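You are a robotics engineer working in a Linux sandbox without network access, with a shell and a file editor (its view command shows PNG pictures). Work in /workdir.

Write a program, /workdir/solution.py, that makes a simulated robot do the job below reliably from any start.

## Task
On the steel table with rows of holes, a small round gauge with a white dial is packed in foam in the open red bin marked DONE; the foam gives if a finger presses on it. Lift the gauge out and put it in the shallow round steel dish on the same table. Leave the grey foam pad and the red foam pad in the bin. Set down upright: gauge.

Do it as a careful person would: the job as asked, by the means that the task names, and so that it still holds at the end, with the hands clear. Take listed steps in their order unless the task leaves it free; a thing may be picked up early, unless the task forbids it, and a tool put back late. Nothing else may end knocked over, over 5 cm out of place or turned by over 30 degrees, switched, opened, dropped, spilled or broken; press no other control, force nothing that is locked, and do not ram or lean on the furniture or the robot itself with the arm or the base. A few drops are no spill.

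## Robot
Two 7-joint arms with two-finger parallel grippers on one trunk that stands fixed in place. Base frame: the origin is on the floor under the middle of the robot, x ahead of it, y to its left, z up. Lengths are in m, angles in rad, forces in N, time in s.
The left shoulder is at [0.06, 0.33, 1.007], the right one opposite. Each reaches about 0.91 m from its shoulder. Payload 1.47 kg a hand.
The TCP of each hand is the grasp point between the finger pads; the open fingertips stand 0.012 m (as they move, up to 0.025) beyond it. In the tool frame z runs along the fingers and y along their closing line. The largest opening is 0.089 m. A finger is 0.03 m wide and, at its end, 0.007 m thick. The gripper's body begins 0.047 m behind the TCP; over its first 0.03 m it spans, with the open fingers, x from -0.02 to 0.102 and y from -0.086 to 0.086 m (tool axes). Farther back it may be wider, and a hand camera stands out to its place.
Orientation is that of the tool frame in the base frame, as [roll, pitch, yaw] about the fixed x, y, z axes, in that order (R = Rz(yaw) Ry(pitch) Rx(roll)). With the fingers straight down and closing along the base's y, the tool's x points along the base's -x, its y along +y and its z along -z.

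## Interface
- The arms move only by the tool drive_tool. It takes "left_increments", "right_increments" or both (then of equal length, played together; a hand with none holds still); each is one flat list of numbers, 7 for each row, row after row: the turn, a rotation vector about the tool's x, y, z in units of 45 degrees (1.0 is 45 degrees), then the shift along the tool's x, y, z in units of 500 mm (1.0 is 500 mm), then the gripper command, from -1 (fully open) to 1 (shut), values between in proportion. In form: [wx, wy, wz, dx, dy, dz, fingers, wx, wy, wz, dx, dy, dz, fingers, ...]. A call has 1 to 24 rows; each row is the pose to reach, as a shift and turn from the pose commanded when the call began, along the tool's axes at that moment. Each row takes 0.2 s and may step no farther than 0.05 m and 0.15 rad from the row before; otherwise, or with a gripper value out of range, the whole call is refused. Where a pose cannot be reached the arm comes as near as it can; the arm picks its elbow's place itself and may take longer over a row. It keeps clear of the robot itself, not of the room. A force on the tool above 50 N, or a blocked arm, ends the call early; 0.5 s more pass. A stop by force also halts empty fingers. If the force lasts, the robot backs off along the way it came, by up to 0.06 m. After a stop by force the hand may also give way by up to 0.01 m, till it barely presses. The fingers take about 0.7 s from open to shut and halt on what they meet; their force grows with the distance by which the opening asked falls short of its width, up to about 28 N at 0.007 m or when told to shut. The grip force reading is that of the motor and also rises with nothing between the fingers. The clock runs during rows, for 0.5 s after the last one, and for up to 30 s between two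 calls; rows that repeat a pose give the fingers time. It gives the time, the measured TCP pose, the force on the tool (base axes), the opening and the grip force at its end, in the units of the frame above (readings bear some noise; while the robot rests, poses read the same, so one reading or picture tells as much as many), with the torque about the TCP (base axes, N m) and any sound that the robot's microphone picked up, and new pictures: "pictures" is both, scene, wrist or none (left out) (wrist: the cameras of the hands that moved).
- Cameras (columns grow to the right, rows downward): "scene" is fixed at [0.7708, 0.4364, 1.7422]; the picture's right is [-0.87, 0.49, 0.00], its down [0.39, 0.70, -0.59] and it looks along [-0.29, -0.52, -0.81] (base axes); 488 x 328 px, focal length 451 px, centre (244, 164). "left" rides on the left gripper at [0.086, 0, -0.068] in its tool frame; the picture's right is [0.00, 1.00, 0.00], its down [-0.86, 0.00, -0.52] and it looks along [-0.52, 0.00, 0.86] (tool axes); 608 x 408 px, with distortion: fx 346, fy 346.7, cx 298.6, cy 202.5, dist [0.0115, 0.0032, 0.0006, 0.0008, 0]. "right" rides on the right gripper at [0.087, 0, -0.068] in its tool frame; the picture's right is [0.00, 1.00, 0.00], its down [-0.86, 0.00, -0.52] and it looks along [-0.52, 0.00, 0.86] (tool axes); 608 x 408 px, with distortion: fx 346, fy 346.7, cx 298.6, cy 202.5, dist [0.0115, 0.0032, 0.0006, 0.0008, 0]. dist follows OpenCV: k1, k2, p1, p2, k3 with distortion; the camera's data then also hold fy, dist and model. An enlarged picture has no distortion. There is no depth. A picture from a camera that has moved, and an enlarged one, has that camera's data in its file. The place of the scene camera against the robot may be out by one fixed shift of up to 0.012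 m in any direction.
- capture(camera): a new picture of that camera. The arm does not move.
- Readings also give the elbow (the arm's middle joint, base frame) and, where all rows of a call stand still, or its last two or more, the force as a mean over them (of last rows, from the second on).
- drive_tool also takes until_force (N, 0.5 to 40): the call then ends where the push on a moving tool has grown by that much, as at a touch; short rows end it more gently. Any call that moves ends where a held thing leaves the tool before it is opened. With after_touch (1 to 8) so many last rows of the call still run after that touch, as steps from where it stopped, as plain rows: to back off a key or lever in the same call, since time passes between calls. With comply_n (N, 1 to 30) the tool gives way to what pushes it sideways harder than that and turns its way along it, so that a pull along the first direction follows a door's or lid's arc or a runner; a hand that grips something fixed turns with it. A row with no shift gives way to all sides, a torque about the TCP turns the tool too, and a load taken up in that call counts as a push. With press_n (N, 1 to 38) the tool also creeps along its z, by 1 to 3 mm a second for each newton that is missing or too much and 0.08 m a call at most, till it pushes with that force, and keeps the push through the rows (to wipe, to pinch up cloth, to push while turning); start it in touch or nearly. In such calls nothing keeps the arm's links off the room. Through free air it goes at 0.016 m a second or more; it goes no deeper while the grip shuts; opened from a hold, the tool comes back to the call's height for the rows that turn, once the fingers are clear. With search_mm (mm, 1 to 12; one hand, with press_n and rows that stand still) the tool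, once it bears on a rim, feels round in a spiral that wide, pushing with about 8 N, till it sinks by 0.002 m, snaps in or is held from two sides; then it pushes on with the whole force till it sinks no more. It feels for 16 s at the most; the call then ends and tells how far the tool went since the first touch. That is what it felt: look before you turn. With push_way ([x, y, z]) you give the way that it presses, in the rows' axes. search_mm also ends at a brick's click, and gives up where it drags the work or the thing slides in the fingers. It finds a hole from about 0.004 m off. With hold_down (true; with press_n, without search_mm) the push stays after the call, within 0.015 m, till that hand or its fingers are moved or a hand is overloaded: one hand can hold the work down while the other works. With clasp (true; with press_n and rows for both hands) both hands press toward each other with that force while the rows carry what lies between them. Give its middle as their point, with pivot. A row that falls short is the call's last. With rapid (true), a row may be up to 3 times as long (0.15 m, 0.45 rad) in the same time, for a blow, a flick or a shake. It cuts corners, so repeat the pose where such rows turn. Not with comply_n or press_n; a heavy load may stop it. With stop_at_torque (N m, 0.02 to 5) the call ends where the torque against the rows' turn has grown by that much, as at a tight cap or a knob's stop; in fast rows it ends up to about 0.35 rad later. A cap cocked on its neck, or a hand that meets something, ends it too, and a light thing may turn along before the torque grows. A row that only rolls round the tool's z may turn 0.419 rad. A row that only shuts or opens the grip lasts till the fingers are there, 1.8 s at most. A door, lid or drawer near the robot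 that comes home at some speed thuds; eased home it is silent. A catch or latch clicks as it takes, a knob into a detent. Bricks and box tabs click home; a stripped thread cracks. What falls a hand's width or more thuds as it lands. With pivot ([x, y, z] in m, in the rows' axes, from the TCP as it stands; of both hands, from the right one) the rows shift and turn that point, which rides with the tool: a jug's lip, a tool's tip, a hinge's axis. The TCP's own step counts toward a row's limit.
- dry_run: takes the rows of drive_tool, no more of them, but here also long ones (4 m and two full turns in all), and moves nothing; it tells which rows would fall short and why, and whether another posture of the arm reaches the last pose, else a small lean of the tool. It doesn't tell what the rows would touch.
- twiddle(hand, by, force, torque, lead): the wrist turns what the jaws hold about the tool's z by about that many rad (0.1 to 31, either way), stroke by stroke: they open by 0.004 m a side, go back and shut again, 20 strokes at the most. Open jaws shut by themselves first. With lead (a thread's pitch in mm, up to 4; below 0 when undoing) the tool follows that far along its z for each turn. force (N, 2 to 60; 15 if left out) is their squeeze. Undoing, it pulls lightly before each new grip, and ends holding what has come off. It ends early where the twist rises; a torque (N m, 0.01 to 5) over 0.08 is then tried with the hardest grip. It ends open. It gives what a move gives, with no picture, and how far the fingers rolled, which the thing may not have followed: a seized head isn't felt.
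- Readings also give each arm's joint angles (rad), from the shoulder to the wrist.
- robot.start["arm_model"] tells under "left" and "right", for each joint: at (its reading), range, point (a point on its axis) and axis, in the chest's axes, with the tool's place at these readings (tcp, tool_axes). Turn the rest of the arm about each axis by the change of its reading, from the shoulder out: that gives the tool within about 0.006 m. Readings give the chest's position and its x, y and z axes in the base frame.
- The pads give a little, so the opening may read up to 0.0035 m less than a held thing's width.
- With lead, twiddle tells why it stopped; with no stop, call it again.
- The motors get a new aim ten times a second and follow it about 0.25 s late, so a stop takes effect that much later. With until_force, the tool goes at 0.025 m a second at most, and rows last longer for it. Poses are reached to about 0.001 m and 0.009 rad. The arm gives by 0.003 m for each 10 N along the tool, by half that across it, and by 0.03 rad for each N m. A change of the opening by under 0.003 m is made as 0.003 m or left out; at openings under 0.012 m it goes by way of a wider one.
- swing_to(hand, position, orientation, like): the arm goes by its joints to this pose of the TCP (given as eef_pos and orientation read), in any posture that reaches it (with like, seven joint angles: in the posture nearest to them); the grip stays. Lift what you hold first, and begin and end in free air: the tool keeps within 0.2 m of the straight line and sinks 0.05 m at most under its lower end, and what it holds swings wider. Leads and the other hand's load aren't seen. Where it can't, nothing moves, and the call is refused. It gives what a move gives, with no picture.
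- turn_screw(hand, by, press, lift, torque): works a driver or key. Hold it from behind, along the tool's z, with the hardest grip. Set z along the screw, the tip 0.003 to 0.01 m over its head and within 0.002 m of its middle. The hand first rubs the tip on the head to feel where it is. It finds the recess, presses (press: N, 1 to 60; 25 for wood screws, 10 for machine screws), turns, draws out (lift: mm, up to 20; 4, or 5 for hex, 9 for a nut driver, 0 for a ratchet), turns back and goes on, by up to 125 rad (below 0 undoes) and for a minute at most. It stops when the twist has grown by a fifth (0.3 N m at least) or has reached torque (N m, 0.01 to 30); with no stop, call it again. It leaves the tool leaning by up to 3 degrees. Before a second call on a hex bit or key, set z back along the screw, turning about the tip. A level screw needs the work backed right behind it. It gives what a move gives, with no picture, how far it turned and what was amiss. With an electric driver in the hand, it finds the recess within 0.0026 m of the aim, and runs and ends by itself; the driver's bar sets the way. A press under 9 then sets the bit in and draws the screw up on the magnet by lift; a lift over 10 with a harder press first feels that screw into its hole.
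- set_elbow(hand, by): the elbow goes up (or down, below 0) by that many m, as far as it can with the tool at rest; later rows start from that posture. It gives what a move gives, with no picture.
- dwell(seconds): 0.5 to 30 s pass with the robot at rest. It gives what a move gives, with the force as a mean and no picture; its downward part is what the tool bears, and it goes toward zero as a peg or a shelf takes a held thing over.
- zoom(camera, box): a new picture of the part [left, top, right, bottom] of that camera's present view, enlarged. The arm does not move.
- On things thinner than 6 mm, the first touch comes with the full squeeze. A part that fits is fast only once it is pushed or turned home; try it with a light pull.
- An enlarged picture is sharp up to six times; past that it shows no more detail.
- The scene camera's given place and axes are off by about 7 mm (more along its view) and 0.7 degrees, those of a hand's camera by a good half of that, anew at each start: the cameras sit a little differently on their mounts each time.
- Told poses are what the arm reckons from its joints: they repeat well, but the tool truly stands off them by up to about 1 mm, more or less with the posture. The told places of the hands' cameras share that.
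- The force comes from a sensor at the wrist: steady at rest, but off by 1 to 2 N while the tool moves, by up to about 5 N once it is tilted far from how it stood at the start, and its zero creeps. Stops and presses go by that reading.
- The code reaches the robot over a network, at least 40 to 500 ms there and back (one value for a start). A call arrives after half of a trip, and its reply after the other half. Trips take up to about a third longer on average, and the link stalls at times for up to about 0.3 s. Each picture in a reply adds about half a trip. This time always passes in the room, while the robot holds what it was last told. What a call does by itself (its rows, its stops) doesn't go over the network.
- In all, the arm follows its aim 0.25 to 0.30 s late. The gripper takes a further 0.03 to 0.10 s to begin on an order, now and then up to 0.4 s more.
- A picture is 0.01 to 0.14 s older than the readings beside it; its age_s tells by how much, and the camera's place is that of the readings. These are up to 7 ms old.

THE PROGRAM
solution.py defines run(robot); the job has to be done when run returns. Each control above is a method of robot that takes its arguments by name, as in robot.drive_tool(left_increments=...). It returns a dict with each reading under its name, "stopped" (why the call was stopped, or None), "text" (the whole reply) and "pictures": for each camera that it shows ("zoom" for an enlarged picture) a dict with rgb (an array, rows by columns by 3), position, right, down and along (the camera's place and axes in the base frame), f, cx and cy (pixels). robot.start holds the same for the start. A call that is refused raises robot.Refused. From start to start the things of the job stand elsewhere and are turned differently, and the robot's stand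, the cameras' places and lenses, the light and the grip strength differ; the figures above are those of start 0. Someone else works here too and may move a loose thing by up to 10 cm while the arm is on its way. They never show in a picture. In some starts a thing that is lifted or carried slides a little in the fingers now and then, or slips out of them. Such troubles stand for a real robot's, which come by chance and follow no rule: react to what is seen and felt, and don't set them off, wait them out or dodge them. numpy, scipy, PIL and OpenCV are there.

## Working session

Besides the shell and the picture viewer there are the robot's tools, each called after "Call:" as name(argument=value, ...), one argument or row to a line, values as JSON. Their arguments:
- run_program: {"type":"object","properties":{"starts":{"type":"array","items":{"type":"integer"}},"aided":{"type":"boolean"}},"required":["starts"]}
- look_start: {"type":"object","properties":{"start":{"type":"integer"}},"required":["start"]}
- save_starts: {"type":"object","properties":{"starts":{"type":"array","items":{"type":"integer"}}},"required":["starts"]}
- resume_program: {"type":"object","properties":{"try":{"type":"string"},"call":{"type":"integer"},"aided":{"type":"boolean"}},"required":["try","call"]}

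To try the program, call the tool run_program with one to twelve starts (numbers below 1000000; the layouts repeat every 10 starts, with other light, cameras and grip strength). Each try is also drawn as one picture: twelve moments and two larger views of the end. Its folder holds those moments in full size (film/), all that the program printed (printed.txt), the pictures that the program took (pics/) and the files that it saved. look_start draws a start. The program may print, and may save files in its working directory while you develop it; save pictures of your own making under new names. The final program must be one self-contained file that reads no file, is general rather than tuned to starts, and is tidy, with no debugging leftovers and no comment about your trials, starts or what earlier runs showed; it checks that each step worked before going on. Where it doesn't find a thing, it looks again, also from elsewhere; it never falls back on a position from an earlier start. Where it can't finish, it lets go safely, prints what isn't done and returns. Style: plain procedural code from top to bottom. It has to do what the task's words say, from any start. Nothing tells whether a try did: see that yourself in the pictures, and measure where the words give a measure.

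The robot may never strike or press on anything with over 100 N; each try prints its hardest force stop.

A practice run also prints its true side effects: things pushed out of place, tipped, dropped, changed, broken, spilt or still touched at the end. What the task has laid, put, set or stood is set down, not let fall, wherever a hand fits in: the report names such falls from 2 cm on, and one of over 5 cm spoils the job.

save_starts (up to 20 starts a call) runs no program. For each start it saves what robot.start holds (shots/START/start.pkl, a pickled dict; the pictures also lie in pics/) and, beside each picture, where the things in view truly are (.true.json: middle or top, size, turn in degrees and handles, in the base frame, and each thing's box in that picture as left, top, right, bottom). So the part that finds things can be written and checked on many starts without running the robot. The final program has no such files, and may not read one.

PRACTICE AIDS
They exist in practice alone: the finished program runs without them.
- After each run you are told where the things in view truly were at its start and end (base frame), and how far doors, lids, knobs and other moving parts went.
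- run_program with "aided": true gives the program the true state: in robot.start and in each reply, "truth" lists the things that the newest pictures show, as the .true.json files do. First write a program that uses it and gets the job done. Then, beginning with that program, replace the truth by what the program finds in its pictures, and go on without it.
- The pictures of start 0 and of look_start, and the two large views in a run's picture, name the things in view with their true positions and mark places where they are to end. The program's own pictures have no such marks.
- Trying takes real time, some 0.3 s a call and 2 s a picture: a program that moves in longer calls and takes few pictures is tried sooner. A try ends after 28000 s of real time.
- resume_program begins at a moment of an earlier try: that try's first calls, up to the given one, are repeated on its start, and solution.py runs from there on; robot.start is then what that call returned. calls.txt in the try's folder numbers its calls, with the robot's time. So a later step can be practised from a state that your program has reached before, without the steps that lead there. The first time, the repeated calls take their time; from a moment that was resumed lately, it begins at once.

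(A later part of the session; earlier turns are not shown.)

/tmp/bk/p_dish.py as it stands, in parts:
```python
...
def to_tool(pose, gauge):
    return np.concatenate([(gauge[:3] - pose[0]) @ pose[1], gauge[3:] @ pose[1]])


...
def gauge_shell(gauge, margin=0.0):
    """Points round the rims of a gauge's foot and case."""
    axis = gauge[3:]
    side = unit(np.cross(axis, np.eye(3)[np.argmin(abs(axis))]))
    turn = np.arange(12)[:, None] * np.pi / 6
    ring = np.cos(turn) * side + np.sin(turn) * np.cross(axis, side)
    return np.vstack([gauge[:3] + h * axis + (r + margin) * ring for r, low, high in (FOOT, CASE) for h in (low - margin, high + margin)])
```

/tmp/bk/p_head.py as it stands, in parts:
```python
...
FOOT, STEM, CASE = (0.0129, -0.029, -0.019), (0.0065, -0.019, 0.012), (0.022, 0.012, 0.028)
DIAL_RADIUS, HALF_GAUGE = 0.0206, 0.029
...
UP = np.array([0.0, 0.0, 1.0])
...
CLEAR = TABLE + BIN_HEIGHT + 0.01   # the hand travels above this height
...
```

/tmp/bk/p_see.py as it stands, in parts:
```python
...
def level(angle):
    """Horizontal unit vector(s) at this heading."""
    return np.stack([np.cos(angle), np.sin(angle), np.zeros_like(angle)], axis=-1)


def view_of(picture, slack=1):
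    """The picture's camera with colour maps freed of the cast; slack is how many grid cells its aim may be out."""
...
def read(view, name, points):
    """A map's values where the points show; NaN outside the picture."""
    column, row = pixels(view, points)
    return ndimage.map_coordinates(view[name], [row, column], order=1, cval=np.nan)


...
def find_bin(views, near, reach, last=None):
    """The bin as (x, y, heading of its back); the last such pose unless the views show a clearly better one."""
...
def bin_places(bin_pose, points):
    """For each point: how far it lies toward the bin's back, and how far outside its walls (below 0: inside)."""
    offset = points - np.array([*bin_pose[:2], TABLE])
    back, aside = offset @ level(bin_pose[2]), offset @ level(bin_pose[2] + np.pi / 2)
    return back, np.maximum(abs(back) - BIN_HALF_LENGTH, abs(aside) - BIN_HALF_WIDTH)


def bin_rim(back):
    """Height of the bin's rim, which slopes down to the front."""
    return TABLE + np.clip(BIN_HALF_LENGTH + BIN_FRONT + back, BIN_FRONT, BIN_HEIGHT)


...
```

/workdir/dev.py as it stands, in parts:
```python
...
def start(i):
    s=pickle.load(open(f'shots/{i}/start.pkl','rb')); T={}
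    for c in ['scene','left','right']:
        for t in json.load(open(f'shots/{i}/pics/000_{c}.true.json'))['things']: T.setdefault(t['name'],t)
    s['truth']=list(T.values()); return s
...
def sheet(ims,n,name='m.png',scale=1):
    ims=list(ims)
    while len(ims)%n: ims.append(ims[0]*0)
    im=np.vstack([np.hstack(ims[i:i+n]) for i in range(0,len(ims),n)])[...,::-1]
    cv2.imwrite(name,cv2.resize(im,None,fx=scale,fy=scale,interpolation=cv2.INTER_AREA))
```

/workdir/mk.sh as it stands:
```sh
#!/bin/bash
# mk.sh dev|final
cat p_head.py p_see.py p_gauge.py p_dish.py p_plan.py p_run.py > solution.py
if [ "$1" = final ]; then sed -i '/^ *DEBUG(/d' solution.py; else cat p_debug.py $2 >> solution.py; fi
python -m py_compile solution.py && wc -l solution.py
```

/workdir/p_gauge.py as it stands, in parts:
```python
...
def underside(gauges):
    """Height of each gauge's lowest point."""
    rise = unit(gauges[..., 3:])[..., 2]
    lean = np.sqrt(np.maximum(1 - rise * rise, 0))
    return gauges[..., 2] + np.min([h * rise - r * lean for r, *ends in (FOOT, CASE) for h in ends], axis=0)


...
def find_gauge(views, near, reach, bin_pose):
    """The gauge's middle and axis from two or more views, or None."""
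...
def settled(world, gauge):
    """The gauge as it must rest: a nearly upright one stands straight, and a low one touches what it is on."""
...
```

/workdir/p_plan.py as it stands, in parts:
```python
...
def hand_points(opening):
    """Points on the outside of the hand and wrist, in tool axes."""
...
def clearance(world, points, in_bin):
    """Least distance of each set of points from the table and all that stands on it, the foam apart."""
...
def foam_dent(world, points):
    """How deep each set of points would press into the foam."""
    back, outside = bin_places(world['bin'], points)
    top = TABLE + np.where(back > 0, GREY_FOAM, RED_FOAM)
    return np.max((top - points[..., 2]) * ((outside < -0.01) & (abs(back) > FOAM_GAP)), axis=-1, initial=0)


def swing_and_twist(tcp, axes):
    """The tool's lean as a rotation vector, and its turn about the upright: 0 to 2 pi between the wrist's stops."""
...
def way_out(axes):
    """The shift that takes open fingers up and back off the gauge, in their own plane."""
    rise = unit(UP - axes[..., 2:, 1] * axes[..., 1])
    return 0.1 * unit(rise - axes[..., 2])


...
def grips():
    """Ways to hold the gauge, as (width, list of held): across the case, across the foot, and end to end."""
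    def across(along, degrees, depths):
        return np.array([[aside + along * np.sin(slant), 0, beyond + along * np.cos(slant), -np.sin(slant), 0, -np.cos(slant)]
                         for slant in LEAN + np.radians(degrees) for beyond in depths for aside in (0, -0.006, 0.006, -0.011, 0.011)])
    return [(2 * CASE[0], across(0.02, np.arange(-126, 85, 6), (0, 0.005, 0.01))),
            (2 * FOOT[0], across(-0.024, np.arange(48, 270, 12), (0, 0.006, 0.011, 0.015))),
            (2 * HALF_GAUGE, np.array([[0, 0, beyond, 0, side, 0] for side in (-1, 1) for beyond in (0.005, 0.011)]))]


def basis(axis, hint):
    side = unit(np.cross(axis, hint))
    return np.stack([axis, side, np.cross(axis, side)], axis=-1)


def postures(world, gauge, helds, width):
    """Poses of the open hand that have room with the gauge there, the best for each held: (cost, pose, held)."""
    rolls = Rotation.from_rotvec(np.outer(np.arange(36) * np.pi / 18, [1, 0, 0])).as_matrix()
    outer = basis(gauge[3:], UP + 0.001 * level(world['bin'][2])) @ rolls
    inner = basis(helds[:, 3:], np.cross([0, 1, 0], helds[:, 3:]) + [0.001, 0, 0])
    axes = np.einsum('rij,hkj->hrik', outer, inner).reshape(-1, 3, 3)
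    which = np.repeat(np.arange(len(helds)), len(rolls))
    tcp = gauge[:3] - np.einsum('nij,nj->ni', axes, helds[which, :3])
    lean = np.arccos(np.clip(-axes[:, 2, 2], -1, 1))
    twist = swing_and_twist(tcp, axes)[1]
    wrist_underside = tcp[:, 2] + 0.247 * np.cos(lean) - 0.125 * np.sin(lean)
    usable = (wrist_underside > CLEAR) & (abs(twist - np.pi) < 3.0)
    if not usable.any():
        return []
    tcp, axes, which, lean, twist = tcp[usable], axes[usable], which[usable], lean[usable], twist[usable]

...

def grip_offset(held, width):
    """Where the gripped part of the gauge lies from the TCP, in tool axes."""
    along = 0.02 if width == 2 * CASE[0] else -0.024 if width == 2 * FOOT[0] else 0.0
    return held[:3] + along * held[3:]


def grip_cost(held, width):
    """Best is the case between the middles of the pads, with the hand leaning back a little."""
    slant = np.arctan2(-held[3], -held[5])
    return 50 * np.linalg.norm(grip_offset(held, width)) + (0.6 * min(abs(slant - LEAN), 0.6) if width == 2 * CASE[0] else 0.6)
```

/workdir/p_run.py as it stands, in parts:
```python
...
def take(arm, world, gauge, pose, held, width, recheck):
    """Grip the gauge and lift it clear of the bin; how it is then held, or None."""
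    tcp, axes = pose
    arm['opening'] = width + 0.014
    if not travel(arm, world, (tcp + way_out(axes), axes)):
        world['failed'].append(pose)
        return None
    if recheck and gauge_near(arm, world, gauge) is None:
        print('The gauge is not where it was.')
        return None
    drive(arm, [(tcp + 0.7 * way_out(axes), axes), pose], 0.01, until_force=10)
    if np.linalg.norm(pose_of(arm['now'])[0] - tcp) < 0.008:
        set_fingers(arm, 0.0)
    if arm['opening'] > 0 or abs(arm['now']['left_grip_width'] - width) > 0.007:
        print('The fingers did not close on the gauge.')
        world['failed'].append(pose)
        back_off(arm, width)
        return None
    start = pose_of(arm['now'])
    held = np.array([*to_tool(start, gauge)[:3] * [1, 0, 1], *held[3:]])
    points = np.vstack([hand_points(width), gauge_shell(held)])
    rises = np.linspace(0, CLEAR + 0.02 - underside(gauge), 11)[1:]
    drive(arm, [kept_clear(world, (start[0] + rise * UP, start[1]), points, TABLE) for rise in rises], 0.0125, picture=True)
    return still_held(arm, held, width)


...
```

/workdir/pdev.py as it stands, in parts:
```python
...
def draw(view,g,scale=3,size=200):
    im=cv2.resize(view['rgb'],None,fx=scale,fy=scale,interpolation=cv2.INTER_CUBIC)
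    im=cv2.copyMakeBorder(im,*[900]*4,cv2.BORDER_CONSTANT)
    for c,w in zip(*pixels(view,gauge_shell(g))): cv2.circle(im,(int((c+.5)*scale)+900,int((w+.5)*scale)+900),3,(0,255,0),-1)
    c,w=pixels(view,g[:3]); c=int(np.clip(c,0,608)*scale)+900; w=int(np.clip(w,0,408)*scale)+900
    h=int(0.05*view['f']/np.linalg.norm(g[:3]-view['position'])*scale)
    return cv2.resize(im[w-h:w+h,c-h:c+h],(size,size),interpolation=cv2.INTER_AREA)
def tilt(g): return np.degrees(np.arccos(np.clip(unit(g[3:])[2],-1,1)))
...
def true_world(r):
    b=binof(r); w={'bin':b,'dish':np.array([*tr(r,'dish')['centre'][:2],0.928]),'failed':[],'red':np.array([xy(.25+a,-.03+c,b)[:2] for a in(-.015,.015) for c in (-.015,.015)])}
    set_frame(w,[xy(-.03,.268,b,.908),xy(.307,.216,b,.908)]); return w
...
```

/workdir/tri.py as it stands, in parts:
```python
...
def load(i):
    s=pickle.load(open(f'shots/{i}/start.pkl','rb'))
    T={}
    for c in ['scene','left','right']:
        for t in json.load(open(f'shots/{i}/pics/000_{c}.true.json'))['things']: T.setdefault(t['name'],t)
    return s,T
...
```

Call:
run_program(
  starts=[200,201,202,203,204,205,206,207,208,209,210,211],
)

```text
start 200: the program ran to its end; ended at 58 s after 16 calls; force stops 0; side effects: none; picture: runs/022_start200/film.png
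truly, at the start (base frame, m): screw-in compression gauge middle [0.53, 0.106, 0.933], turned -45.0 degrees; magnetic parts dish middle [0.744, 0.04, 0.914], turned -113.0 degrees; foam applicator middle [0.567, 0.143, 0.922]; scouring pad middle [0.494, 0.07, 0.915]; finished parts bin middle [0.53, 0.106, 0.937], turned -45.0 degrees
truly, at the end (base frame, m): screw-in compression gauge middle [0.746, 0.038, 0.957], turned -55.0 degrees; magnetic parts dish middle [0.744, 0.04, 0.914], turned -113.0 degrees; foam applicator middle [0.567, 0.143, 0.922]; scouring pad middle [0.494, 0.07, 0.915]; finished parts bin middle [0.53, 0.106, 0.937], turned -45.0 degrees; red valve spring retainer middle [0.686, 0.304, 0.955], slid to -0.0 (shut 0.0, open 0.016); valve spring middle [0.686, 0.304, 0.917], turned -45.0 degrees
truly, parts that move: red valve spring retainer slides from 0 (shut) to 16 (open) mm: -0 at the start, -0 to -0 on the way, -0 at the end
The gauge stands upright in the dish.

start 201: the program ran to its end; ended at 53 s after 16 calls; force stops 0; side effects: none; picture: runs/022_start201/film.png
truly, at the start (base frame, m): screw-in compression gauge middle [0.424, 0.142, 0.933], turned -45.0 degrees; magnetic parts dish middle [0.687, 0.143, 0.914], turned -131.0 degrees; foam applicator middle [0.461, 0.178, 0.922]; scouring pad middle [0.387, 0.105, 0.915]; finished parts bin middle [0.424, 0.142, 0.937], turned -45.0 degrees; red valve spring retainer middle [0.58, 0.34, 0.955], slid to -0.0 (shut 0.0, open 0.016); valve spring middle [0.58, 0.34, 0.917], turned -45.0 degrees
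truly, at the end (base frame, m): screw-in compression gauge middle [0.689, 0.141, 0.957], turned -43.0 degrees; magnetic parts dish middle [0.687, 0.143, 0.914], turned -131.0 degrees; foam applicator middle [0.461, 0.178, 0.922]; scouring pad middle [0.388, 0.105, 0.915]; valve spring middle [0.58, 0.34, 0.917], turned -45.0 degrees; finished parts bin middle [0.424, 0.142, 0.937], turned -45.0 degrees
truly, parts that move: red valve spring retainer slides from 0 (shut) to 16 (open) mm: -0 at the start, -0 to -0 on the way, -0 at the end
The gauge stands upright in the dish.

start 202: the program ran to its end; ended at 56 s after 16 calls; force stops 0; side effects: none; picture: runs/022_start202/film.png
truly, at the start (base frame, m): screw-in compression gauge middle [0.46, 0.106, 0.933], turned -45.0 degrees; magnetic parts dish middle [0.725, 0.106, 0.914], turned -95.0 degrees; foam applicator middle [0.496, 0.143, 0.922]; scouring pad middle [0.423, 0.069, 0.915]; finished parts bin middle [0.46, 0.106, 0.937], turned -45.0 degrees; red valve spring retainer middle [0.615, 0.304, 0.955], slid to -0.0 (shut 0.0, open 0.016)
truly, at the end (base frame, m): screw-in compression gauge middle [0.726, 0.106, 0.957], turned -35.0 degrees; magnetic parts dish middle [0.725, 0.106, 0.914], turned -95.0 degrees; foam applicator middle [0.497, 0.143, 0.922]; scouring pad middle [0.423, 0.069, 0.915]; red valve spring retainer middle [0.615, 0.304, 0.955], slid to -0.0 (shut 0.0, open 0.016); valve spring middle [0.615, 0.304, 0.917], turned -45.0 degrees; finished parts bin middle [0.46, 0.106, 0.937], turned -45.0 degrees
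truly, parts that move: red valve spring retainer slides from 0 (shut) to 16 (open) mm: -0 at the start, -0 to -0 on the way, -0 at the end
The gauge stands upright in the dish.

start 203: the program ran to its end; ended at 59 s after 16 calls; force stops 0; side effects: none; picture: runs/022_start203/film.png
truly, at the start (base frame, m): screw-in compression gauge middle [0.495, 0.071, 0.933], turned -45.0 degrees; magnetic parts dish middle [0.712, 0.005, 0.914], turned -88.0 degrees; foam applicator middle [0.532, 0.108, 0.922]; scouring pad middle [0.458, 0.034, 0.915]; finished parts bin middle [0.495, 0.071, 0.937], turned -45.0 degrees; red valve spring retainer middle [0.65, 0.269, 0.955], slid to -0.0 (shut 0.0, open 0.016); valve spring middle [0.65, 0.269, 0.917], turned -45.0 degrees
truly, at the end (base frame, m): screw-in compression gauge middle [0.713, 0.006, 0.957], turned -34.0 degrees; magnetic parts dish middle [0.712, 0.005, 0.914], turned -88.0 degrees; foam applicator middle [0.532, 0.109, 0.922]; scouring pad middle [0.458, 0.034, 0.915]; finished parts bin middle [0.495, 0.071, 0.937], turned -45.0 degrees; red valve spring retainer middle [0.65, 0.269, 0.955], slid to -0.0 (shut 0.0, open 0.016); valve spring middle [0.65, 0.269, 0.917], turned -45.0 degrees
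truly, parts that move: red valve spring retainer slides from 0 (shut) to 16 (open) mm: -0 at the start, -0 to -0 on the way, -0 at the end
The gauge stands upright in the dish.

start 204: the program ran to its end; ended at 54 s after 16 calls; force stops 0; side effects: none; picture: runs/022_start204/film.png
truly, at the start (base frame, m): screw-in compression gauge middle [0.46, 0.106, 0.933], turned -45.0 degrees; magnetic parts dish middle [0.681, 0.055, 0.914], turned -8.0 degrees; foam applicator middle [0.496, 0.143, 0.922]; scouring pad middle [0.423, 0.07, 0.915]; finished parts bin middle [0.46, 0.106, 0.937], turned -45.0 degrees; red valve spring retainer middle [0.615, 0.304, 0.955], slid to -0.0 (shut 0.0, open 0.016); valve spring middle [0.615, 0.304, 0.917], turned -45.0 degrees
truly, at the end (base frame, m): screw-in compression gauge middle [0.68, 0.052, 0.957], turned -45.0 degrees; magnetic parts dish middle [0.681, 0.055, 0.914], turned -8.0 degrees; foam applicator middle [0.497, 0.143, 0.922]; scouring pad middle [0.423, 0.07, 0.915]; finished parts bin middle [0.46, 0.106, 0.937], turned -45.0 degrees; red valve spring retainer middle [0.615, 0.304, 0.955], slid to -0.0 (shut 0.0, open 0.016); valve spring middle [0.615, 0.304, 0.917], turned -45.0 degrees
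truly, parts that move: red valve spring retainer slides from 0 (shut) to 16 (open) mm: -0 at the start, -0 to -0 on the way, -0 at the end
The gauge stands upright in the dish.

start 205: the program ran to its end; ended at 82 s after 22 calls; force stops 0; side effects: engine gauge tipped; engine gauge was dropped, not set down; screw-in compression gauge was let fall 7 cm into its place; picture: runs/022_start205/film.png
truly, at the start (base frame, m): screw-in compression gauge middle [0.424, 0.142, 0.933], turned -45.0 degrees; magnetic parts dish middle [0.52, 0.021, 0.914], turned 125.0 degrees; foam applicator middle [0.461, 0.178, 0.922]; scouring pad middle [0.387, 0.105, 0.915]; plush toy middle [0.56, -0.261, 1.315], turned -20.0 degrees; finished parts bin middle [0.424, 0.142, 0.937], turned -45.0 degrees; red valve spring retainer middle [0.58, 0.34, 0.955], slid to -0.0 (shut 0.0, open 0.016); valve spring middle [0.58, 0.34, 0.917], turned -45.0 degrees
truly, at the end (base frame, m): screw-in compression gauge middle [0.412, 0.112, 0.933], turned -44.0 degrees; magnetic parts dish middle [0.52, 0.021, 0.914], turned 125.0 degrees; foam applicator middle [0.461, 0.178, 0.922]; scouring pad middle [0.387, 0.102, 0.915]; finished parts bin middle [0.424, 0.141, 0.937], turned -45.0 degrees; plush toy middle [0.56, -0.261, 1.315], turned -20.0 degrees; valve spring middle [0.58, 0.34, 0.917], turned -45.0 degrees
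truly, parts that move: red valve spring retainer slides from 0 (shut) to 16 (open) mm: -0 at the start, -0 to -0 on the way, -0 at the end
The gauge slipped out of the fingers.
Not done: there is no room to grip the gauge and stand it in the dish.

start 206: the program ran to its end; ended at 64 s after 20 calls; force stops 0; side effects: none; picture: runs/022_start206/film.png
truly, at the start (base frame, m): screw-in compression gauge middle [0.495, 0.071, 0.933], turned -45.0 degrees; magnetic parts dish middle [0.733, 0.029, 0.914], turned 26.0 degrees; foam applicator middle [0.532, 0.108, 0.922]; scouring pad middle [0.458, 0.034, 0.915]; finished parts bin middle [0.495, 0.071, 0.937], turned -45.0 degrees; red valve spring retainer middle [0.65, 0.269, 0.955], slid to -0.0 (shut 0.0, open 0.016); valve spring middle [0.65, 0.269, 0.917], turned -45.0 degrees
truly, at the end (base frame, m): screw-in compression gauge middle [0.735, 0.026, 0.957], turned -35.0 degrees; magnetic parts dish middle [0.733, 0.029, 0.914], turned 26.0 degrees; foam applicator middle [0.532, 0.108, 0.922]; scouring pad middle [0.458, 0.034, 0.915]; red valve spring retainer middle [0.65, 0.269, 0.955], slid to -0.0 (shut 0.0, open 0.016); finished parts bin middle [0.495, 0.071, 0.937], turned -45.0 degrees; valve spring middle [0.65, 0.269, 0.917], turned -45.0 degrees
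truly, parts that move: red valve spring retainer slides from 0 (shut) to 16 (open) mm: -0 at the start, -0 to -0 on the way, -0 at the end
The gauge stands upright in the dish.

start 207: the program ran to its end; ended at 54 s after 16 calls; force stops 0; side effects: none; picture: runs/022_start207/film.png
truly, at the start (base frame, m): screw-in compression gauge middle [0.495, 0.142, 0.933], turned -45.0 degrees; magnetic parts dish middle [0.707, 0.058, 0.914], turned 158.0 degrees; foam applicator middle [0.532, 0.178, 0.922]; scouring pad middle [0.458, 0.105, 0.915]; finished parts bin middle [0.495, 0.142, 0.937], turned -45.0 degrees
truly, at the end (base frame, m): screw-in compression gauge middle [0.706, 0.058, 0.957], turned -35.0 degrees; magnetic parts dish middle [0.707, 0.058, 0.914], turned 158.0 degrees; foam applicator middle [0.532, 0.178, 0.922]; scouring pad middle [0.458, 0.105, 0.915]; finished parts bin middle [0.495, 0.142, 0.937], turned -45.0 degrees; red valve spring retainer middle [0.65, 0.34, 0.955], slid to -0.0 (shut 0.0, open 0.016); valve spring middle [0.65, 0.34, 0.917], turned -45.0 degrees
truly, parts that move: red valve spring retainer slides from 0 (shut) to 16 (open) mm: -0 at the start, -0 to -0 on the way, -0 at the end
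The gauge stands upright in the dish.

start 208: the program ran to its end; ended at 54 s after 16 calls; force stops 0; side effects: none; picture: runs/022_start208/film.png
truly, at the start (base frame, m): screw-in compression gauge middle [0.46, 0.177, 0.933], turned -45.0 degrees; magnetic parts dish middle [0.679, 0.176, 0.914], turned -124.0 degrees; foam applicator middle [0.496, 0.214, 0.922]; scouring pad middle [0.423, 0.14, 0.915]; finished parts bin middle [0.46, 0.177, 0.937], turned -45.0 degrees; red valve spring retainer middle [0.615, 0.375, 0.955], slid to -0.0 (shut 0.0, open 0.016); valve spring middle [0.615, 0.375, 0.917], turned -45.0 degrees
truly, at the end (base frame, m): screw-in compression gauge middle [0.679, 0.177, 0.957], turned -46.0 degrees; magnetic parts dish middle [0.679, 0.176, 0.914], turned -124.0 degrees; foam applicator middle [0.495, 0.213, 0.922]; scouring pad middle [0.423, 0.14, 0.915]; red valve spring retainer middle [0.615, 0.375, 0.955], slid to -0.0 (shut 0.0, open 0.016); finished parts bin middle [0.459, 0.177, 0.937], turned -45.0 degrees; valve spring middle [0.615, 0.375, 0.917], turned -45.0 degrees
truly, parts that move: red valve spring retainer slides from 0 (shut) to 16 (open) mm: -0 at the start, -0 to -0 on the way, -0 at the end
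The gauge stands upright in the dish.

start 209: the program ran to its end; ended at 52 s after 16 calls; force stops 0; side effects: none; picture: runs/022_start209/film.png
truly, at the start (base frame, m): screw-in compression gauge middle [0.46, 0.106, 0.933], turned -45.0 degrees; magnetic parts dish middle [0.698, 0.2, 0.914], turned 120.0 degrees; foam applicator middle [0.496, 0.143, 0.922]; scouring pad middle [0.423, 0.07, 0.915]; finished parts bin middle [0.46, 0.106, 0.937], turned -45.0 degrees; red valve spring retainer middle [0.615, 0.304, 0.955], slid to -0.0 (shut 0.0, open 0.016); valve spring middle [0.615, 0.304, 0.917], turned -45.0 degrees
truly, at the end (base frame, m): screw-in compression gauge middle [0.699, 0.198, 0.957], turned -35.0 degrees; magnetic parts dish middle [0.698, 0.2, 0.914], turned 120.0 degrees; foam applicator middle [0.496, 0.144, 0.922]; scouring pad middle [0.423, 0.07, 0.915]; red valve spring retainer middle [0.615, 0.304, 0.955], slid to -0.0 (shut 0.0, open 0.016); valve spring middle [0.615, 0.304, 0.917], turned -45.0 degrees; finished parts bin middle [0.46, 0.106, 0.937], turned -45.0 degrees
truly, parts that move: red valve spring retainer slides from 0 (shut) to 16 (open) mm: -0 at the start, -0 to -0 on the way, -0 at the end
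The gauge stands upright in the dish.

start 210: the program ran to its end; ended at 61 s after 17 calls; force stops 0; side effects: none; picture: runs/022_start210/film.png
truly, at the start (base frame, m): screw-in compression gauge middle [0.53, 0.106, 0.933], turned -45.0 degrees; magnetic parts dish middle [0.744, 0.04, 0.914], turned -113.0 degrees; foam applicator middle [0.567, 0.143, 0.922]; scouring pad middle [0.494, 0.07, 0.915]; finished parts bin middle [0.53, 0.106, 0.937], turned -45.0 degrees; red valve spring retainer middle [0.686, 0.304, 0.955], slid to -0.0 (shut 0.0, open 0.016)
truly, at the end (base frame, m): screw-in compression gauge middle [0.743, 0.039, 0.957], turned -45.0 degrees; magnetic parts dish middle [0.744, 0.04, 0.914], turned -113.0 degrees; foam applicator middle [0.568, 0.143, 0.922]; scouring pad middle [0.494, 0.07, 0.915]; finished parts bin middle [0.53, 0.106, 0.937], turned -45.0 degrees; red valve spring retainer middle [0.686, 0.304, 0.955], slid to -0.0 (shut 0.0, open 0.016); valve spring middle [0.686, 0.304, 0.917], turned -45.0 degrees
truly, parts that move: red valve spring retainer slides from 0 (shut) to 16 (open) mm: -0 at the start, -0 to -0 on the way, -0 at the end
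The gauge stands upright in the dish.

start 211: the program ran to its end; ended at 55 s after 16 calls; force stops 0; side effects: none; picture: runs/022_start211/film.png
truly, at the start (base frame, m): screw-in compression gauge middle [0.424, 0.142, 0.933], turned -45.0 degrees; magnetic parts dish middle [0.687, 0.143, 0.914], turned -131.0 degrees; foam applicator middle [0.461, 0.178, 0.922]; scouring pad middle [0.387, 0.105, 0.915]; finished parts bin middle [0.424, 0.142, 0.937], turned -45.0 degrees; plush toy middle [0.56, -0.261, 1.315], turned -20.0 degrees; red valve spring retainer middle [0.58, 0.34, 0.955], slid to -0.0 (shut 0.0, open 0.016); valve spring middle [0.58, 0.34, 0.917], turned -45.0 degrees
truly, at the end (base frame, m): screw-in compression gauge middle [0.687, 0.142, 0.957], turned -35.0 degrees; magnetic parts dish middle [0.687, 0.143, 0.914], turned -131.0 degrees; foam applicator middle [0.461, 0.179, 0.922]; scouring pad middle [0.388, 0.105, 0.915]; red valve spring retainer middle [0.58, 0.34, 0.955], slid to -0.0 (shut 0.0, open 0.016); valve spring middle [0.58, 0.34, 0.917], turned -45.0 degrees; finished parts bin middle [0.424, 0.141, 0.937], turned -45.0 degrees; plush toy middle [0.56, -0.261, 1.315], turned -20.0 degrees
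truly, parts that move: red valve spring retainer slides from 0 (shut) to 16 (open) mm: -0 at the start, -0 to -0 on the way, -0 at the end
The gauge stands upright in the dish.
```

View /workdir/runs/022_start205/film.png

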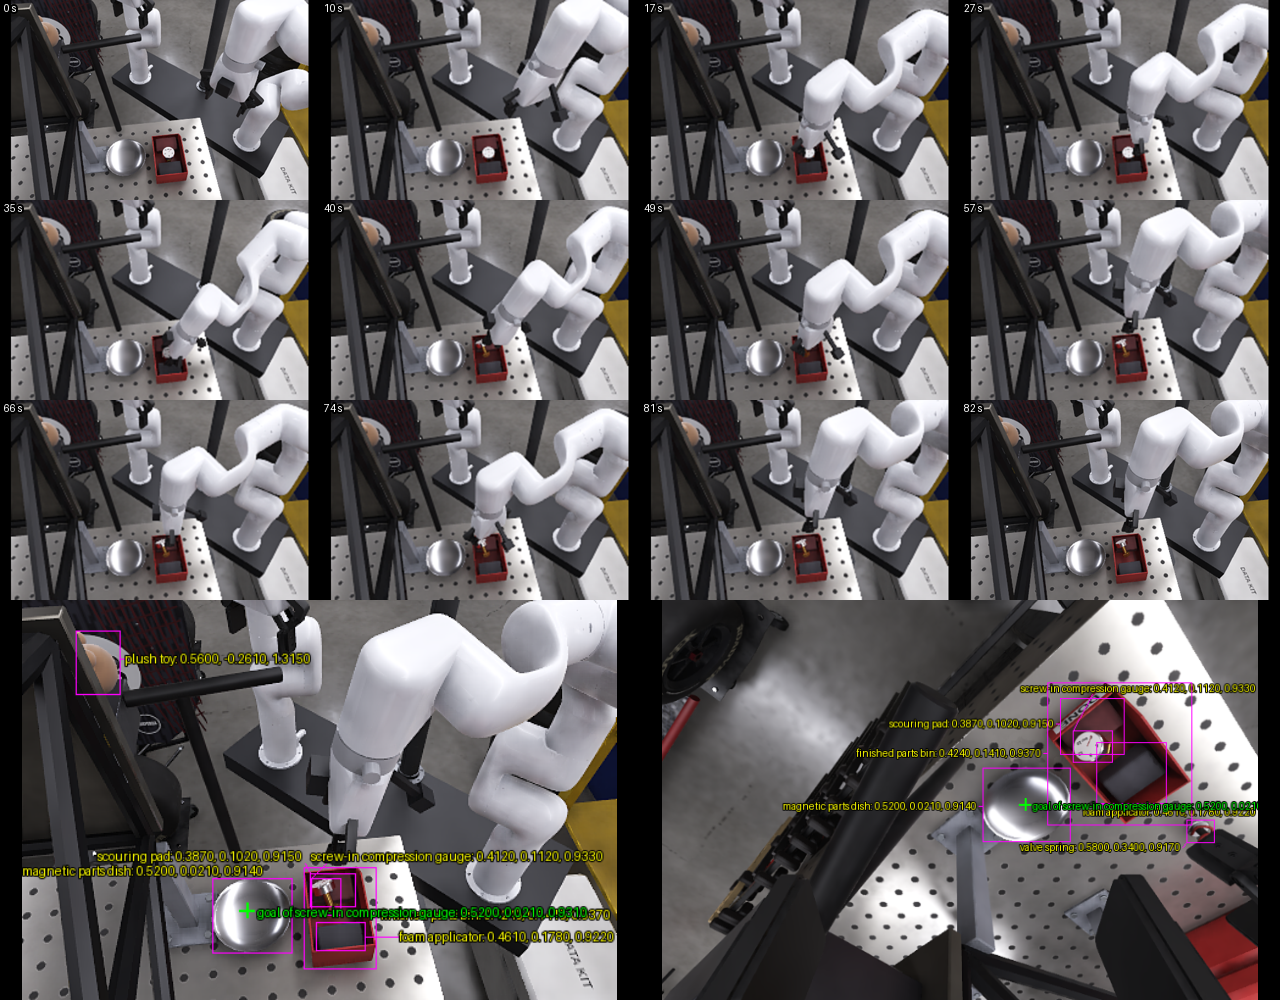

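```bash
cd /workdir && ls runs/022_start205 runs/022_start205/pics runs/022_start205/film; cat runs/022_start205/calls.txt | cut -c1-250; cat runs/022_start205/printed.txt; cat runs/022_start206/calls.txt | cut -c1-200
```

```text
runs/022_start205:
calls.txt
film
film.png
pics
printed.txt
solution.py

runs/022_start205/film:
00_0s.png
01_10s.png
02_17s.png
03_27s.png
04_35s.png
05_40s.png
06_49s.png
07_57s.png
08_66s.png
09_74s.png
10_81s.png
11_82s.png

runs/022_start205/pics:
000_left.json
000_left.png
000_right.json
000_right.png
000_scene.json
000_scene.png
004_left.json
004_left.png
005_left.json
005_left.png
007_left.json
007_left.png
010_left.json
010_left.png
014_left.json
014_left.png
018_left.json
018_left.png
019_left.json
019_left.png
021_left.json
021_left.png
022_left.json
022_left.png
024_left.json
024_left.png
025_left.json
025_left.png
027_left.json
027_left.png
028_left.json
028_left.png
030_left.json
030_left.png
031_left.json
031_left.png
1 3.5 s drive_tool
2 9.8 s drive_tool
3 13.0 s drive_tool
4 17.4 s drive_tool
5 21.2 s drive_tool
6 27.4 s dry_run
7 30.0 s drive_tool
8 35.4 s drive_tool
9 37.6 s drive_tool
10 40.5 s drive_tool
11 42.1 s dwell
12 43.7 s drive_tool
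13 45.3 s drive_tool
14 49.4 s drive_tool
15 53.0 s drive_tool
16 57.3 s drive_tool
17 61.9 s drive_tool
18 65.6 s drive_tool
19 69.2 s drive_tool
20 74.0 s drive_tool
21 77.7 s drive_tool
22 81.5 s drive_tool
The gauge slipped out of the fingers.
Not done: there is no room to grip the gauge and stand it in the dish.
1 3.2 s drive_tool
2 9.2 s drive_tool
3 12.1 s drive_tool
4 16.3 s drive_tool
5 19.5 s drive_tool
6 24.7 s dry_run
7 26.7 s drive_tool
8 31.6 s drive_tool
9 33.2 s drive_tool
10 35.9 s drive_tool
11 37.2 s dry_run
12 40.4 s drive_tool
13 45.5 s drive_tool
14 47.7 s drive_tool
15 50.0 s drive_tool
16 52.9 s drive_tool
17 54.5 s drive_tool
18 57.2 s drive_tool
19 59.2 s drive_tool
20 63.6 s drive_tool
```

```bash
cd /workdir && python - <<'E'
import cv2,numpy as np
d='runs/022_start205/pics/'
ims=[cv2.imread(d+f'{n:03d}_left.png') for n in (10,14,18,19,21,24)]
cv2.imwrite('m.png',np.vstack([np.hstack(ims[i:i+2]) for i in (0,2,4)]))
E
cat runs/022_start205/pics/014_left.json; cat dev.py
```

```text
{"position": [0.3472, 0.2122, 1.0838], "right": [0.6758, 0.737, 0.0], "down": [0.4404, -0.4038, 0.8018], "along": [0.591, -0.5419, -0.5975], "f": 346.0, "cx": 298.6, "cy": 202.5, "fy": 346.7, "dist": [0.0115, 0.0032, 0.0006, 0.0008, 0], "model": "radial", "age_s": 0.03}import pickle,glob,json,numpy as np,cv2
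from scipy.spatial.transform import Rotation as Rot
def logs(pat):
    for f in sorted(glob.glob(f'runs/{pat}/log.pkl')):
        yield f.split('/')[1],pickle.load(open(f,'rb'))
def tr(r,n):
    for t in r.get('truth') or []:
        if n in t['name']: return t
def start(i):
    s=pickle.load(open(f'shots/{i}/start.pkl','rb')); T={}
    for c in ['scene','left','right']:
        for t in json.load(open(f'shots/{i}/pics/000_{c}.true.json'))['things']: T.setdefault(t['name'],t)
    s['truth']=list(T.values()); return s
def proj(pic,P):
    d=np.asarray(P)-pic['position']; z=d@pic['along']
    return np.stack([pic['cx']+pic['f']*(d@pic['right'])/z,pic['cy']+pic['f']*(d@pic['down'])/z],-1)
def sheet(ims,n,name='m.png',scale=1):
    ims=list(ims)
    while len(ims)%n: ims.append(ims[0]*0)
    im=np.vstack([np.hstack(ims[i:i+n]) for i in range(0,len(ims),n)])[...,::-1]
    cv2.imwrite(name,cv2.resize(im,None,fx=scale,fy=scale,interpolation=cv2.INTER_AREA))
```

View /workdir/m.png

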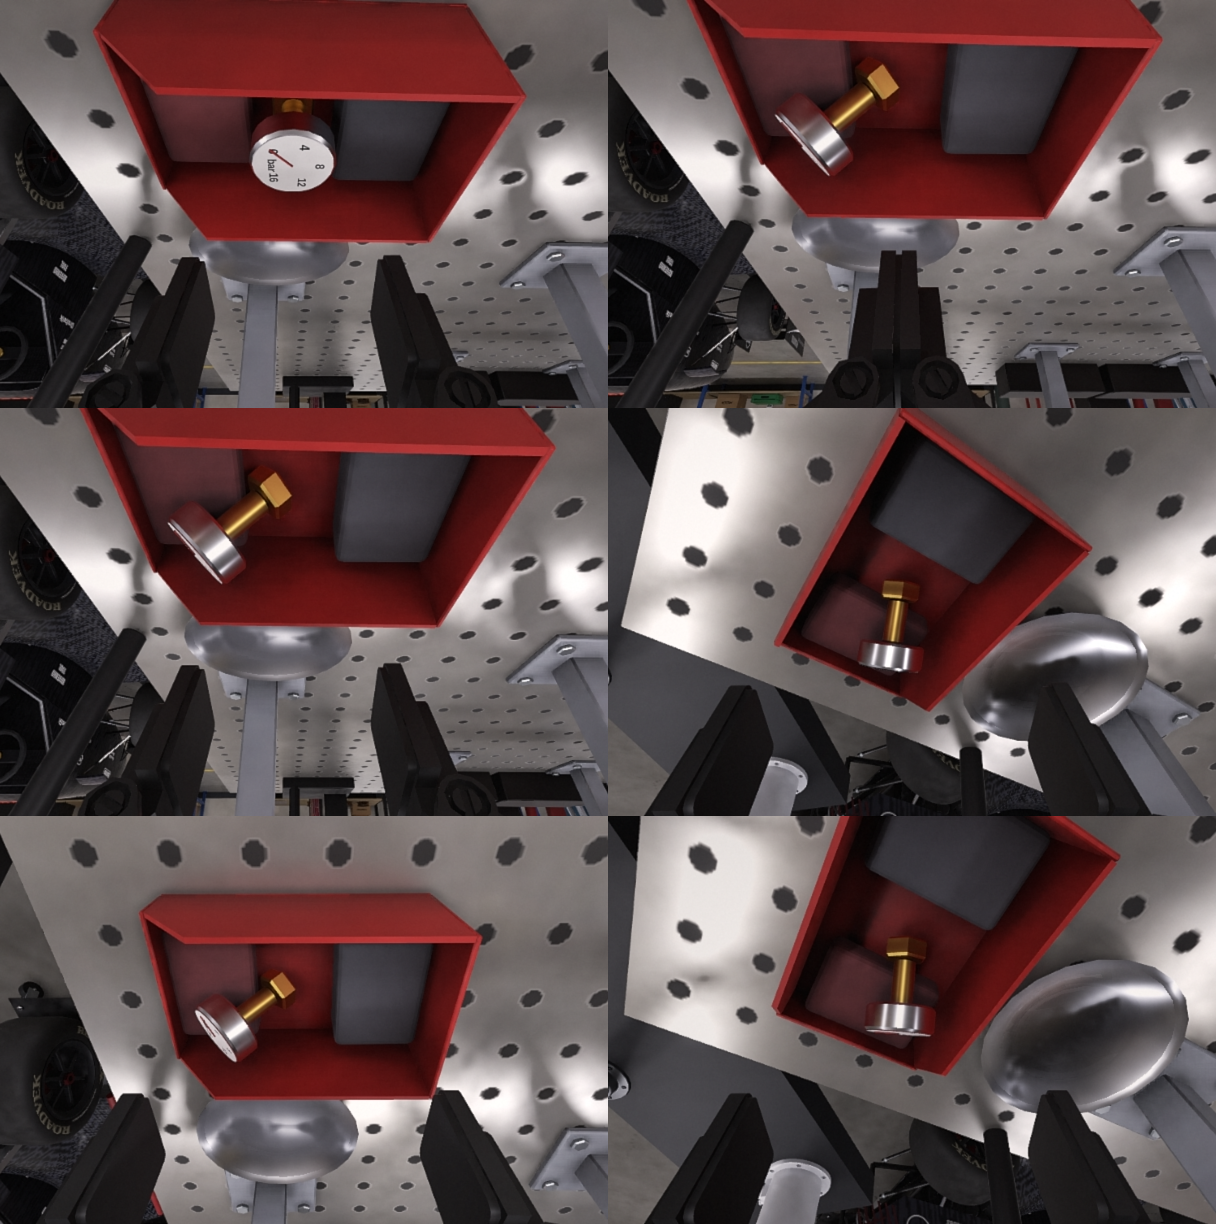

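```bash
cd /workdir && cat > t7.py <<'E'
exec(open('pdev.py').read())
def pic(run,n):
    j=json.load(open(f'runs/{run}/pics/{n:03d}_left.json'))
    j={k:(np.array(v) if isinstance(v,list) else v) for k,v in j.items()}
    j['rgb']=cv2.imread(f'runs/{run}/pics/{n:03d}_left.png')[...,::-1].copy(); return view_of(j)
if __name__=='__main__':
    V=[pic('022_start205',n) for n in (18,19)]
    w=true_world(start(5)); print(w['bin'])
    b=find_bin(V,w['bin'],0.15,w['bin']); print(b)
    g=find_gauge(V,np.array([*b[:2],0.93]),0.25,b); print(g,tilt(g),underside(g),bin_places(b,g[:3]),bin_places(b,gauge_shell(g))[1].max())
    sheet([draw(v,g,size=400) for v in V],2)
    pickle.dump((g,b),open('g205.pkl','wb'))
    w['bin']=b; g=settled(w,g)
    for width,helds in grips(): print(width,len(postures(w,g,helds,width)))
E
python t7.py
```

```text
[0.424      0.142      0.78539816]
[0.42191612 0.13851534 0.79797854]
[ 0.41046591  0.10990815  0.93687936 -0.31672171 -0.7140859   0.62431458] 51.36810290138669 0.9086971028448849 (np.float64(-0.02847523908423423), np.float64(-0.04072546867397014)) -0.011950606235271465
0.044 0
0.0258 0
0.058 0
```

```bash
cd /workdir && cat > t8.py <<'E'
exec(open('pdev.py').read())
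w=true_world(start(5))
g,b=pickle.load(open('g205.pkl','rb')); g[:3]+=[.002,.003,-.004]
print(g, bin_places(w['bin'],gauge_shell(g))[1].max(), underside(g))
def analyse(world,gauge,helds,width,extra=0.014):
    rolls = Rotation.from_rotvec(np.outer(np.arange(72) * np.pi / 36, [1, 0, 0])).as_matrix()
    outer = basis(gauge[3:], UP + 0.001 * level(world['bin'][2])) @ rolls
    inner = basis(helds[:, 3:], np.cross([0, 1, 0], helds[:, 3:]) + [0.001, 0, 0])
    axes = np.einsum('rij,hkj->hrik', outer, inner).reshape(-1, 3, 3)
    which = np.repeat(np.arange(len(helds)), len(rolls))
    tcp = gauge[:3] - np.einsum('nij,nj->ni', axes, helds[which, :3])
    lean = np.arccos(np.clip(-axes[:, 2, 2], -1, 1))
    twist = swing_and_twist(tcp, axes)[1]
    wu = tcp[:, 2] + 0.247 * np.cos(lean) - 0.125 * np.sin(lean)
    ok=(wu>CLEAR)&(abs(twist-np.pi)<3)
    points = tcp[:, None] + hand_points(width + extra) @ axes.transpose(0, 2, 1)
    out = way_out(axes)[:, None]
    rooms = np.array([clearance(world, points + shift, True) for shift in (0, 0.03 * UP, 0.3 * out, 0.6 * out, out)])
    room=rooms.min(0); dent=foam_dent(world,points)
    for i in np.argsort(-np.where(ok,room,-9))[:6]:
        h=helds[which[i]]
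        back,outside=bin_places(world['bin'],points[i]); r=np.maximum(np.maximum(-outside - 0.003, outside - 0.03),points[i][:,2]-bin_rim(back))
        print(f'room {rooms[:,i].round(3)} dent {dent[i]:.3f} lean {np.degrees(lean[i]):.0f} twist {np.degrees(twist[i]):.0f} beta {np.degrees(np.arctan2(-h[3],-h[5])):.0f} held {h.round(3)} worst {hand_points(width+extra)[np.argmin(r)].round(3)} {r.min():.3f} zmin {points[i][:,2].min():.3f}')
for width,helds in grips(): print(width); analyse(w,g,helds,width)
print('rim'); 
analyse(w,g,np.array([[a,-s*0.02,d,0,s,0] for s in(-1,1) for d in (0.03,0.034) for a in (-.008,0,.008)]),0.016)
print('stem')
analyse(w,g,np.array([[aside + al * np.sin(sl), 0, be + al * np.cos(sl), -np.sin(sl), 0, -np.cos(sl)] for al in [-0.004] for sl in np.radians([-90,90,-75,75,-105,105]) for be in (0.01,0.015) for aside in [0]]),0.013)
E
python t8.py
```

```text
[ 0.41246591  0.11290815  0.93287936 -0.31672171 -0.7140859   0.62431458] -0.011106828494759045 0.9046971028448849
0.044
room [0.002 0.008 0.004 0.009 0.012] dent 0.012 lean 31 twist 304 beta 52 held [ 0.005  0.     0.022 -0.788  0.    -0.616] worst [-0.015 -0.043 -0.01 ] 0.002 zmin 0.914
room [0.002 0.008 0.004 0.009 0.002] dent 0.011 lean 31 twist 125 beta -50 held [-0.004  0.     0.023  0.766  0.    -0.643] worst [ 0.015  0.043 -0.01 ] 0.002 zmin 0.915
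room [0.001 0.007 0.006 0.008 0.007] dent 0.008 lean 27 twist 121 beta -50 held [-0.004  0.     0.023  0.766  0.    -0.643] worst [ 0.015 -0.038  0.02 ] 0.001 zmin 0.918
room [0.001 0.007 0.004 0.009 0.011] dent 0.013 lean 32 twist 123 beta -56 held [-0.006  0.     0.021  0.829  0.    -0.559] worst [-0.015  0.059 -0.04 ] 0.001 zmin 0.913
room [0.001 0.006 0.002 0.011 0.003] dent 0.015 lean 31 twist 125 beta -50 held [-0.004  0.     0.018  0.766  0.    -0.643] worst [ 0.015 -0.038  0.02 ] 0.001 zmin 0.911
room [0.    0.006 0.005 0.008 0.028] dent 0.009 lean 27 twist 301 beta 52 held [ 0.005  0.     0.022 -0.788  0.    -0.616] worst [-0.015  0.038  0.02 ] 0.000 zmin 0.917
0.0258
room [-0.     0.006  0.008  0.01   0.029] dent 0.009 lean 23 twist 96 beta -74 held [ 0.012  0.     0.004  0.961  0.    -0.276] worst [ 0.015 -0.05  -0.04 ] -0.000 zmin 0.906
room [-0.     0.007  0.009  0.011  0.032] dent 0.005 lean 23 twist 96 beta -74 held [ 0.012  0.     0.008  0.961  0.    -0.276] worst [-0.015  0.05  -0.04 ] -0.000 zmin 0.909
room [-0.002  0.007  0.007  0.009  0.028] dent 0.008 lean 23 twist 93 beta -74 held [ 0.017  0.     0.008  0.961  0.    -0.276] worst [ 0.015 -0.05  -0.04 ] -0.002 zmin 0.905
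room [-0.002  0.007  0.007  0.012  0.027] dent 0.011 lean 23 twist 95 beta -74 held [ 0.017  0.     0.004  0.961  0.    -0.276] worst [ 0.015 -0.05  -0.04 ] -0.002 zmin 0.904
room [-0.002  0.008  0.01   0.013  0.03 ] dent 0.007 lean 23 twist 95 beta -74 held [ 0.017  0.     0.008  0.961  0.    -0.276] worst [-0.015  0.05  -0.04 ] -0.002 zmin 0.907
room [-0.002  0.005  0.005  0.007  0.03 ] dent 0.007 lean 23 twist 93 beta -74 held [ 0.012  0.     0.008  0.961  0.    -0.276] worst [ 0.015 -0.043 -0.03 ] -0.002 zmin 0.907
0.058
room [-0.005  0.005 -0.009  0.002  0.008] dent 0.013 lean 39 twist 9 beta -180 held [ 0.     0.     0.011  0.    -1.     0.   ] worst [-0.015  0.08  -0.08 ] -0.004 zmin 0.899
room [-0.005  0.005 -0.009  0.002  0.008] dent 0.013 lean 39 twist 189 beta -180 held [0.    0.    0.011 0.    1.    0.   ] worst [ 0.015 -0.08  -0.08 ] -0.004 zmin 0.899
room [-0.009  0.004 -0.007 -0.001  0.011] dent 0.019 lean 39 twist 187 beta -180 held [0.    0.    0.005 0.    1.    0.   ] worst [ 0.015 -0.08  -0.08 ] -0.002 zmin 0.895
room [-0.009 -0.    -0.009 -0.002  0.006] dent 0.013 lean 40 twist 10 beta -180 held [ 0.     0.     0.011  0.    -1.     0.   ] worst [ 0.015  0.08  -0.08 ] -0.009 zmin 0.898
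room [-0.009 -0.    -0.009 -0.002  0.006] dent 0.013 lean 40 twist 190 beta -180 held [0.    0.    0.011 0.    1.    0.   ] worst [-0.015 -0.08  -0.08 ] -0.009 zmin 0.898
room [-0.01   0.003 -0.005 -0.     0.009] dent 0.018 lean 39 twist 189 beta -180 held [0.    0.    0.005 0.    1.    0.   ] worst [-0.03  -0.05  -0.065] -0.001 zmin 0.894
rim
room [0.015 0.021 0.023 0.029 0.04 ] dent -0.000 lean 40 twist 183 beta -180 held [ 0.008 -0.02   0.034  0.     1.     0.   ] worst [ 0.103 -0.021 -0.057] 0.015 zmin 0.937
room [0.015 0.022 0.021 0.025 0.04 ] dent -0.000 lean 39 twist 186 beta -180 held [ 0.008 -0.02   0.03   0.     1.     0.   ] worst [-0.015 -0.065 -0.058] 0.015 zmin 0.935
room [0.015 0.02  0.021 0.033 0.039] dent -0.000 lean 41 twist 182 beta -180 held [ 0.008 -0.02   0.034  0.     1.     0.   ] worst [ 0.015 -0.065 -0.08 ] 0.015 zmin 0.936
room [0.014 0.022 0.021 0.024 0.041] dent -0.000 lean 39 twist 185 beta -180 held [ 0.008 -0.02   0.034  0.     1.     0.   ] worst [-0.015 -0.065 -0.058] 0.014 zmin 0.938
room [0.014 0.021 0.02  0.028 0.04 ] dent -0.000 lean 40 twist 184 beta -180 held [ 0.008 -0.02   0.03   0.     1.     0.   ] worst [ 0.015 -0.065 -0.08 ] 0.014 zmin 0.934
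room [0.013 0.018 0.02  0.028 0.041] dent -0.000 lean 39 twist 187 beta -180 held [ 0.    -0.02   0.034  0.     1.     0.   ] worst [0.015 0.024 0.024] 0.013 zmin 0.938
stem
room [0.006 0.011 0.013 0.015 0.039] dent -0.000 lean 24 twist 96 beta -75 held [ 0.004  0.     0.014  0.966  0.    -0.259] worst [ 0.015 -0.036 -0.03 ] 0.006 zmin 0.916
room [0.005 0.01  0.012 0.014 0.035] dent 0.014 lean 24 twist 97 beta -75 held [ 0.004  0.     0.009  0.966  0.    -0.259] worst [ 0.015 -0.036 -0.03 ] 0.005 zmin 0.912
room [0.005 0.009 0.013 0.018 0.033] dent 0.016 lean 24 twist 99 beta -75 held [ 0.004  0.     0.009  0.966  0.    -0.259] worst [-0.015  0.044 -0.04 ] 0.005 zmin 0.910
room [0.004 0.01  0.014 0.019 0.037] dent -0.000 lean 24 twist 99 beta -75 held [ 0.004  0.     0.014  0.966  0.    -0.259] worst [-0.015  0.044 -0.04 ] 0.004 zmin 0.915
room [0.002 0.008 0.01  0.018 0.031] dent 0.017 lean 25 twist 101 beta -75 held [ 0.004  0.     0.009  0.966  0.    -0.259] worst [-0.015  0.044 -0.04 ] 0.002 zmin 0.909
room [0.002 0.011 0.011 0.011 0.037] dent -0.000 lean 24 twist 94 beta -75 held [ 0.004  0.     0.014  0.966  0.    -0.259] worst [ 0.015 -0.036 -0.03 ] 0.002 zmin 0.915
```

```bash
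cd /workdir && python - <<'E'
s=open('p_plan.py').read()
s=s.replace('''list of held): across the case, across the foot, and end to end."""''','''list of held): across the case, across the foot, end to end, and by the rim."""''')
s=s.replace('''            (2 * HALF_GAUGE, np.array([[0, 0, beyond, 0, side, 0] for side in (-1, 1) for beyond in (0.005, 0.011)]))]''',
'''            (2 * HALF_GAUGE, np.array([[0, 0, beyond, 0, side, 0] for side in (-1, 1) for beyond in (0.005, 0.011)])),
            (CASE[2] - CASE[1], np.array([[aside, -0.02 * side, 0.032, 0, side, 0] for side in (-1, 1) for aside in (0, -0.008, 0.008)]))]''')
old=s[s.index("def grip_offset"):s.index("def grip_cost")]
new='''def grip_offset(held, width):
    """Where the gripped part of the gauge lies from the TCP, in tool axes."""
    along = 0.0 if width == 2 * HALF_GAUGE else -0.024 if width == 2 * FOOT[0] else 0.02
    return held[:3] + along * held[3:]


'''
s=s.replace(old,new)
open('p_plan.py','w').write(s)
s=open('p_run.py').read()
s=s.replace("    held = np.array([*to_tool(start, gauge)[:3] * [1, 0, 1], *held[3:]])\n","    held = np.where([1, 0, 1, 0, 0, 0], to_tool(start, gauge), held)\n")
open('p_run.py','w').write(s)
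E
./mk.sh dev; time python t6.py
```

```text
1115 solution.py
lie {'table>dish': 19, 'dish': 21, 'table>table>dish': 2}
down {'NONE': 2, 'table>dish': 9, 'table>table>dish': 4}
up {'dish': 11}
dishlie {'table>dish': 22, 'dish': 13, 'table>table>dish': 3}
bin {'dish': 29, 'table>dish': 18, 'NONE': 4, 'table>table>dish': 3}
(10, np.str_('bin'), ['NONE'], [-0.028, 0.02], 99, 62)
(35, np.str_('bin'), ['NONE'], [0.018, -0.017], 73, 56)
(38, np.str_('down'), ['NONE'], [-0.001, 0.133], 225, 180)
(72, np.str_('bin'), ['NONE'], [-0.04, -0.016], 86, 56)
(119, np.str_('bin'), ['NONE'], [0.004, 0.019], 97, 54)
(138, np.str_('down'), ['NONE'], [0.033, 0.11], 225, 180)
real	2m40.118s
user	4m59.120s
sys	0m10.401s
```

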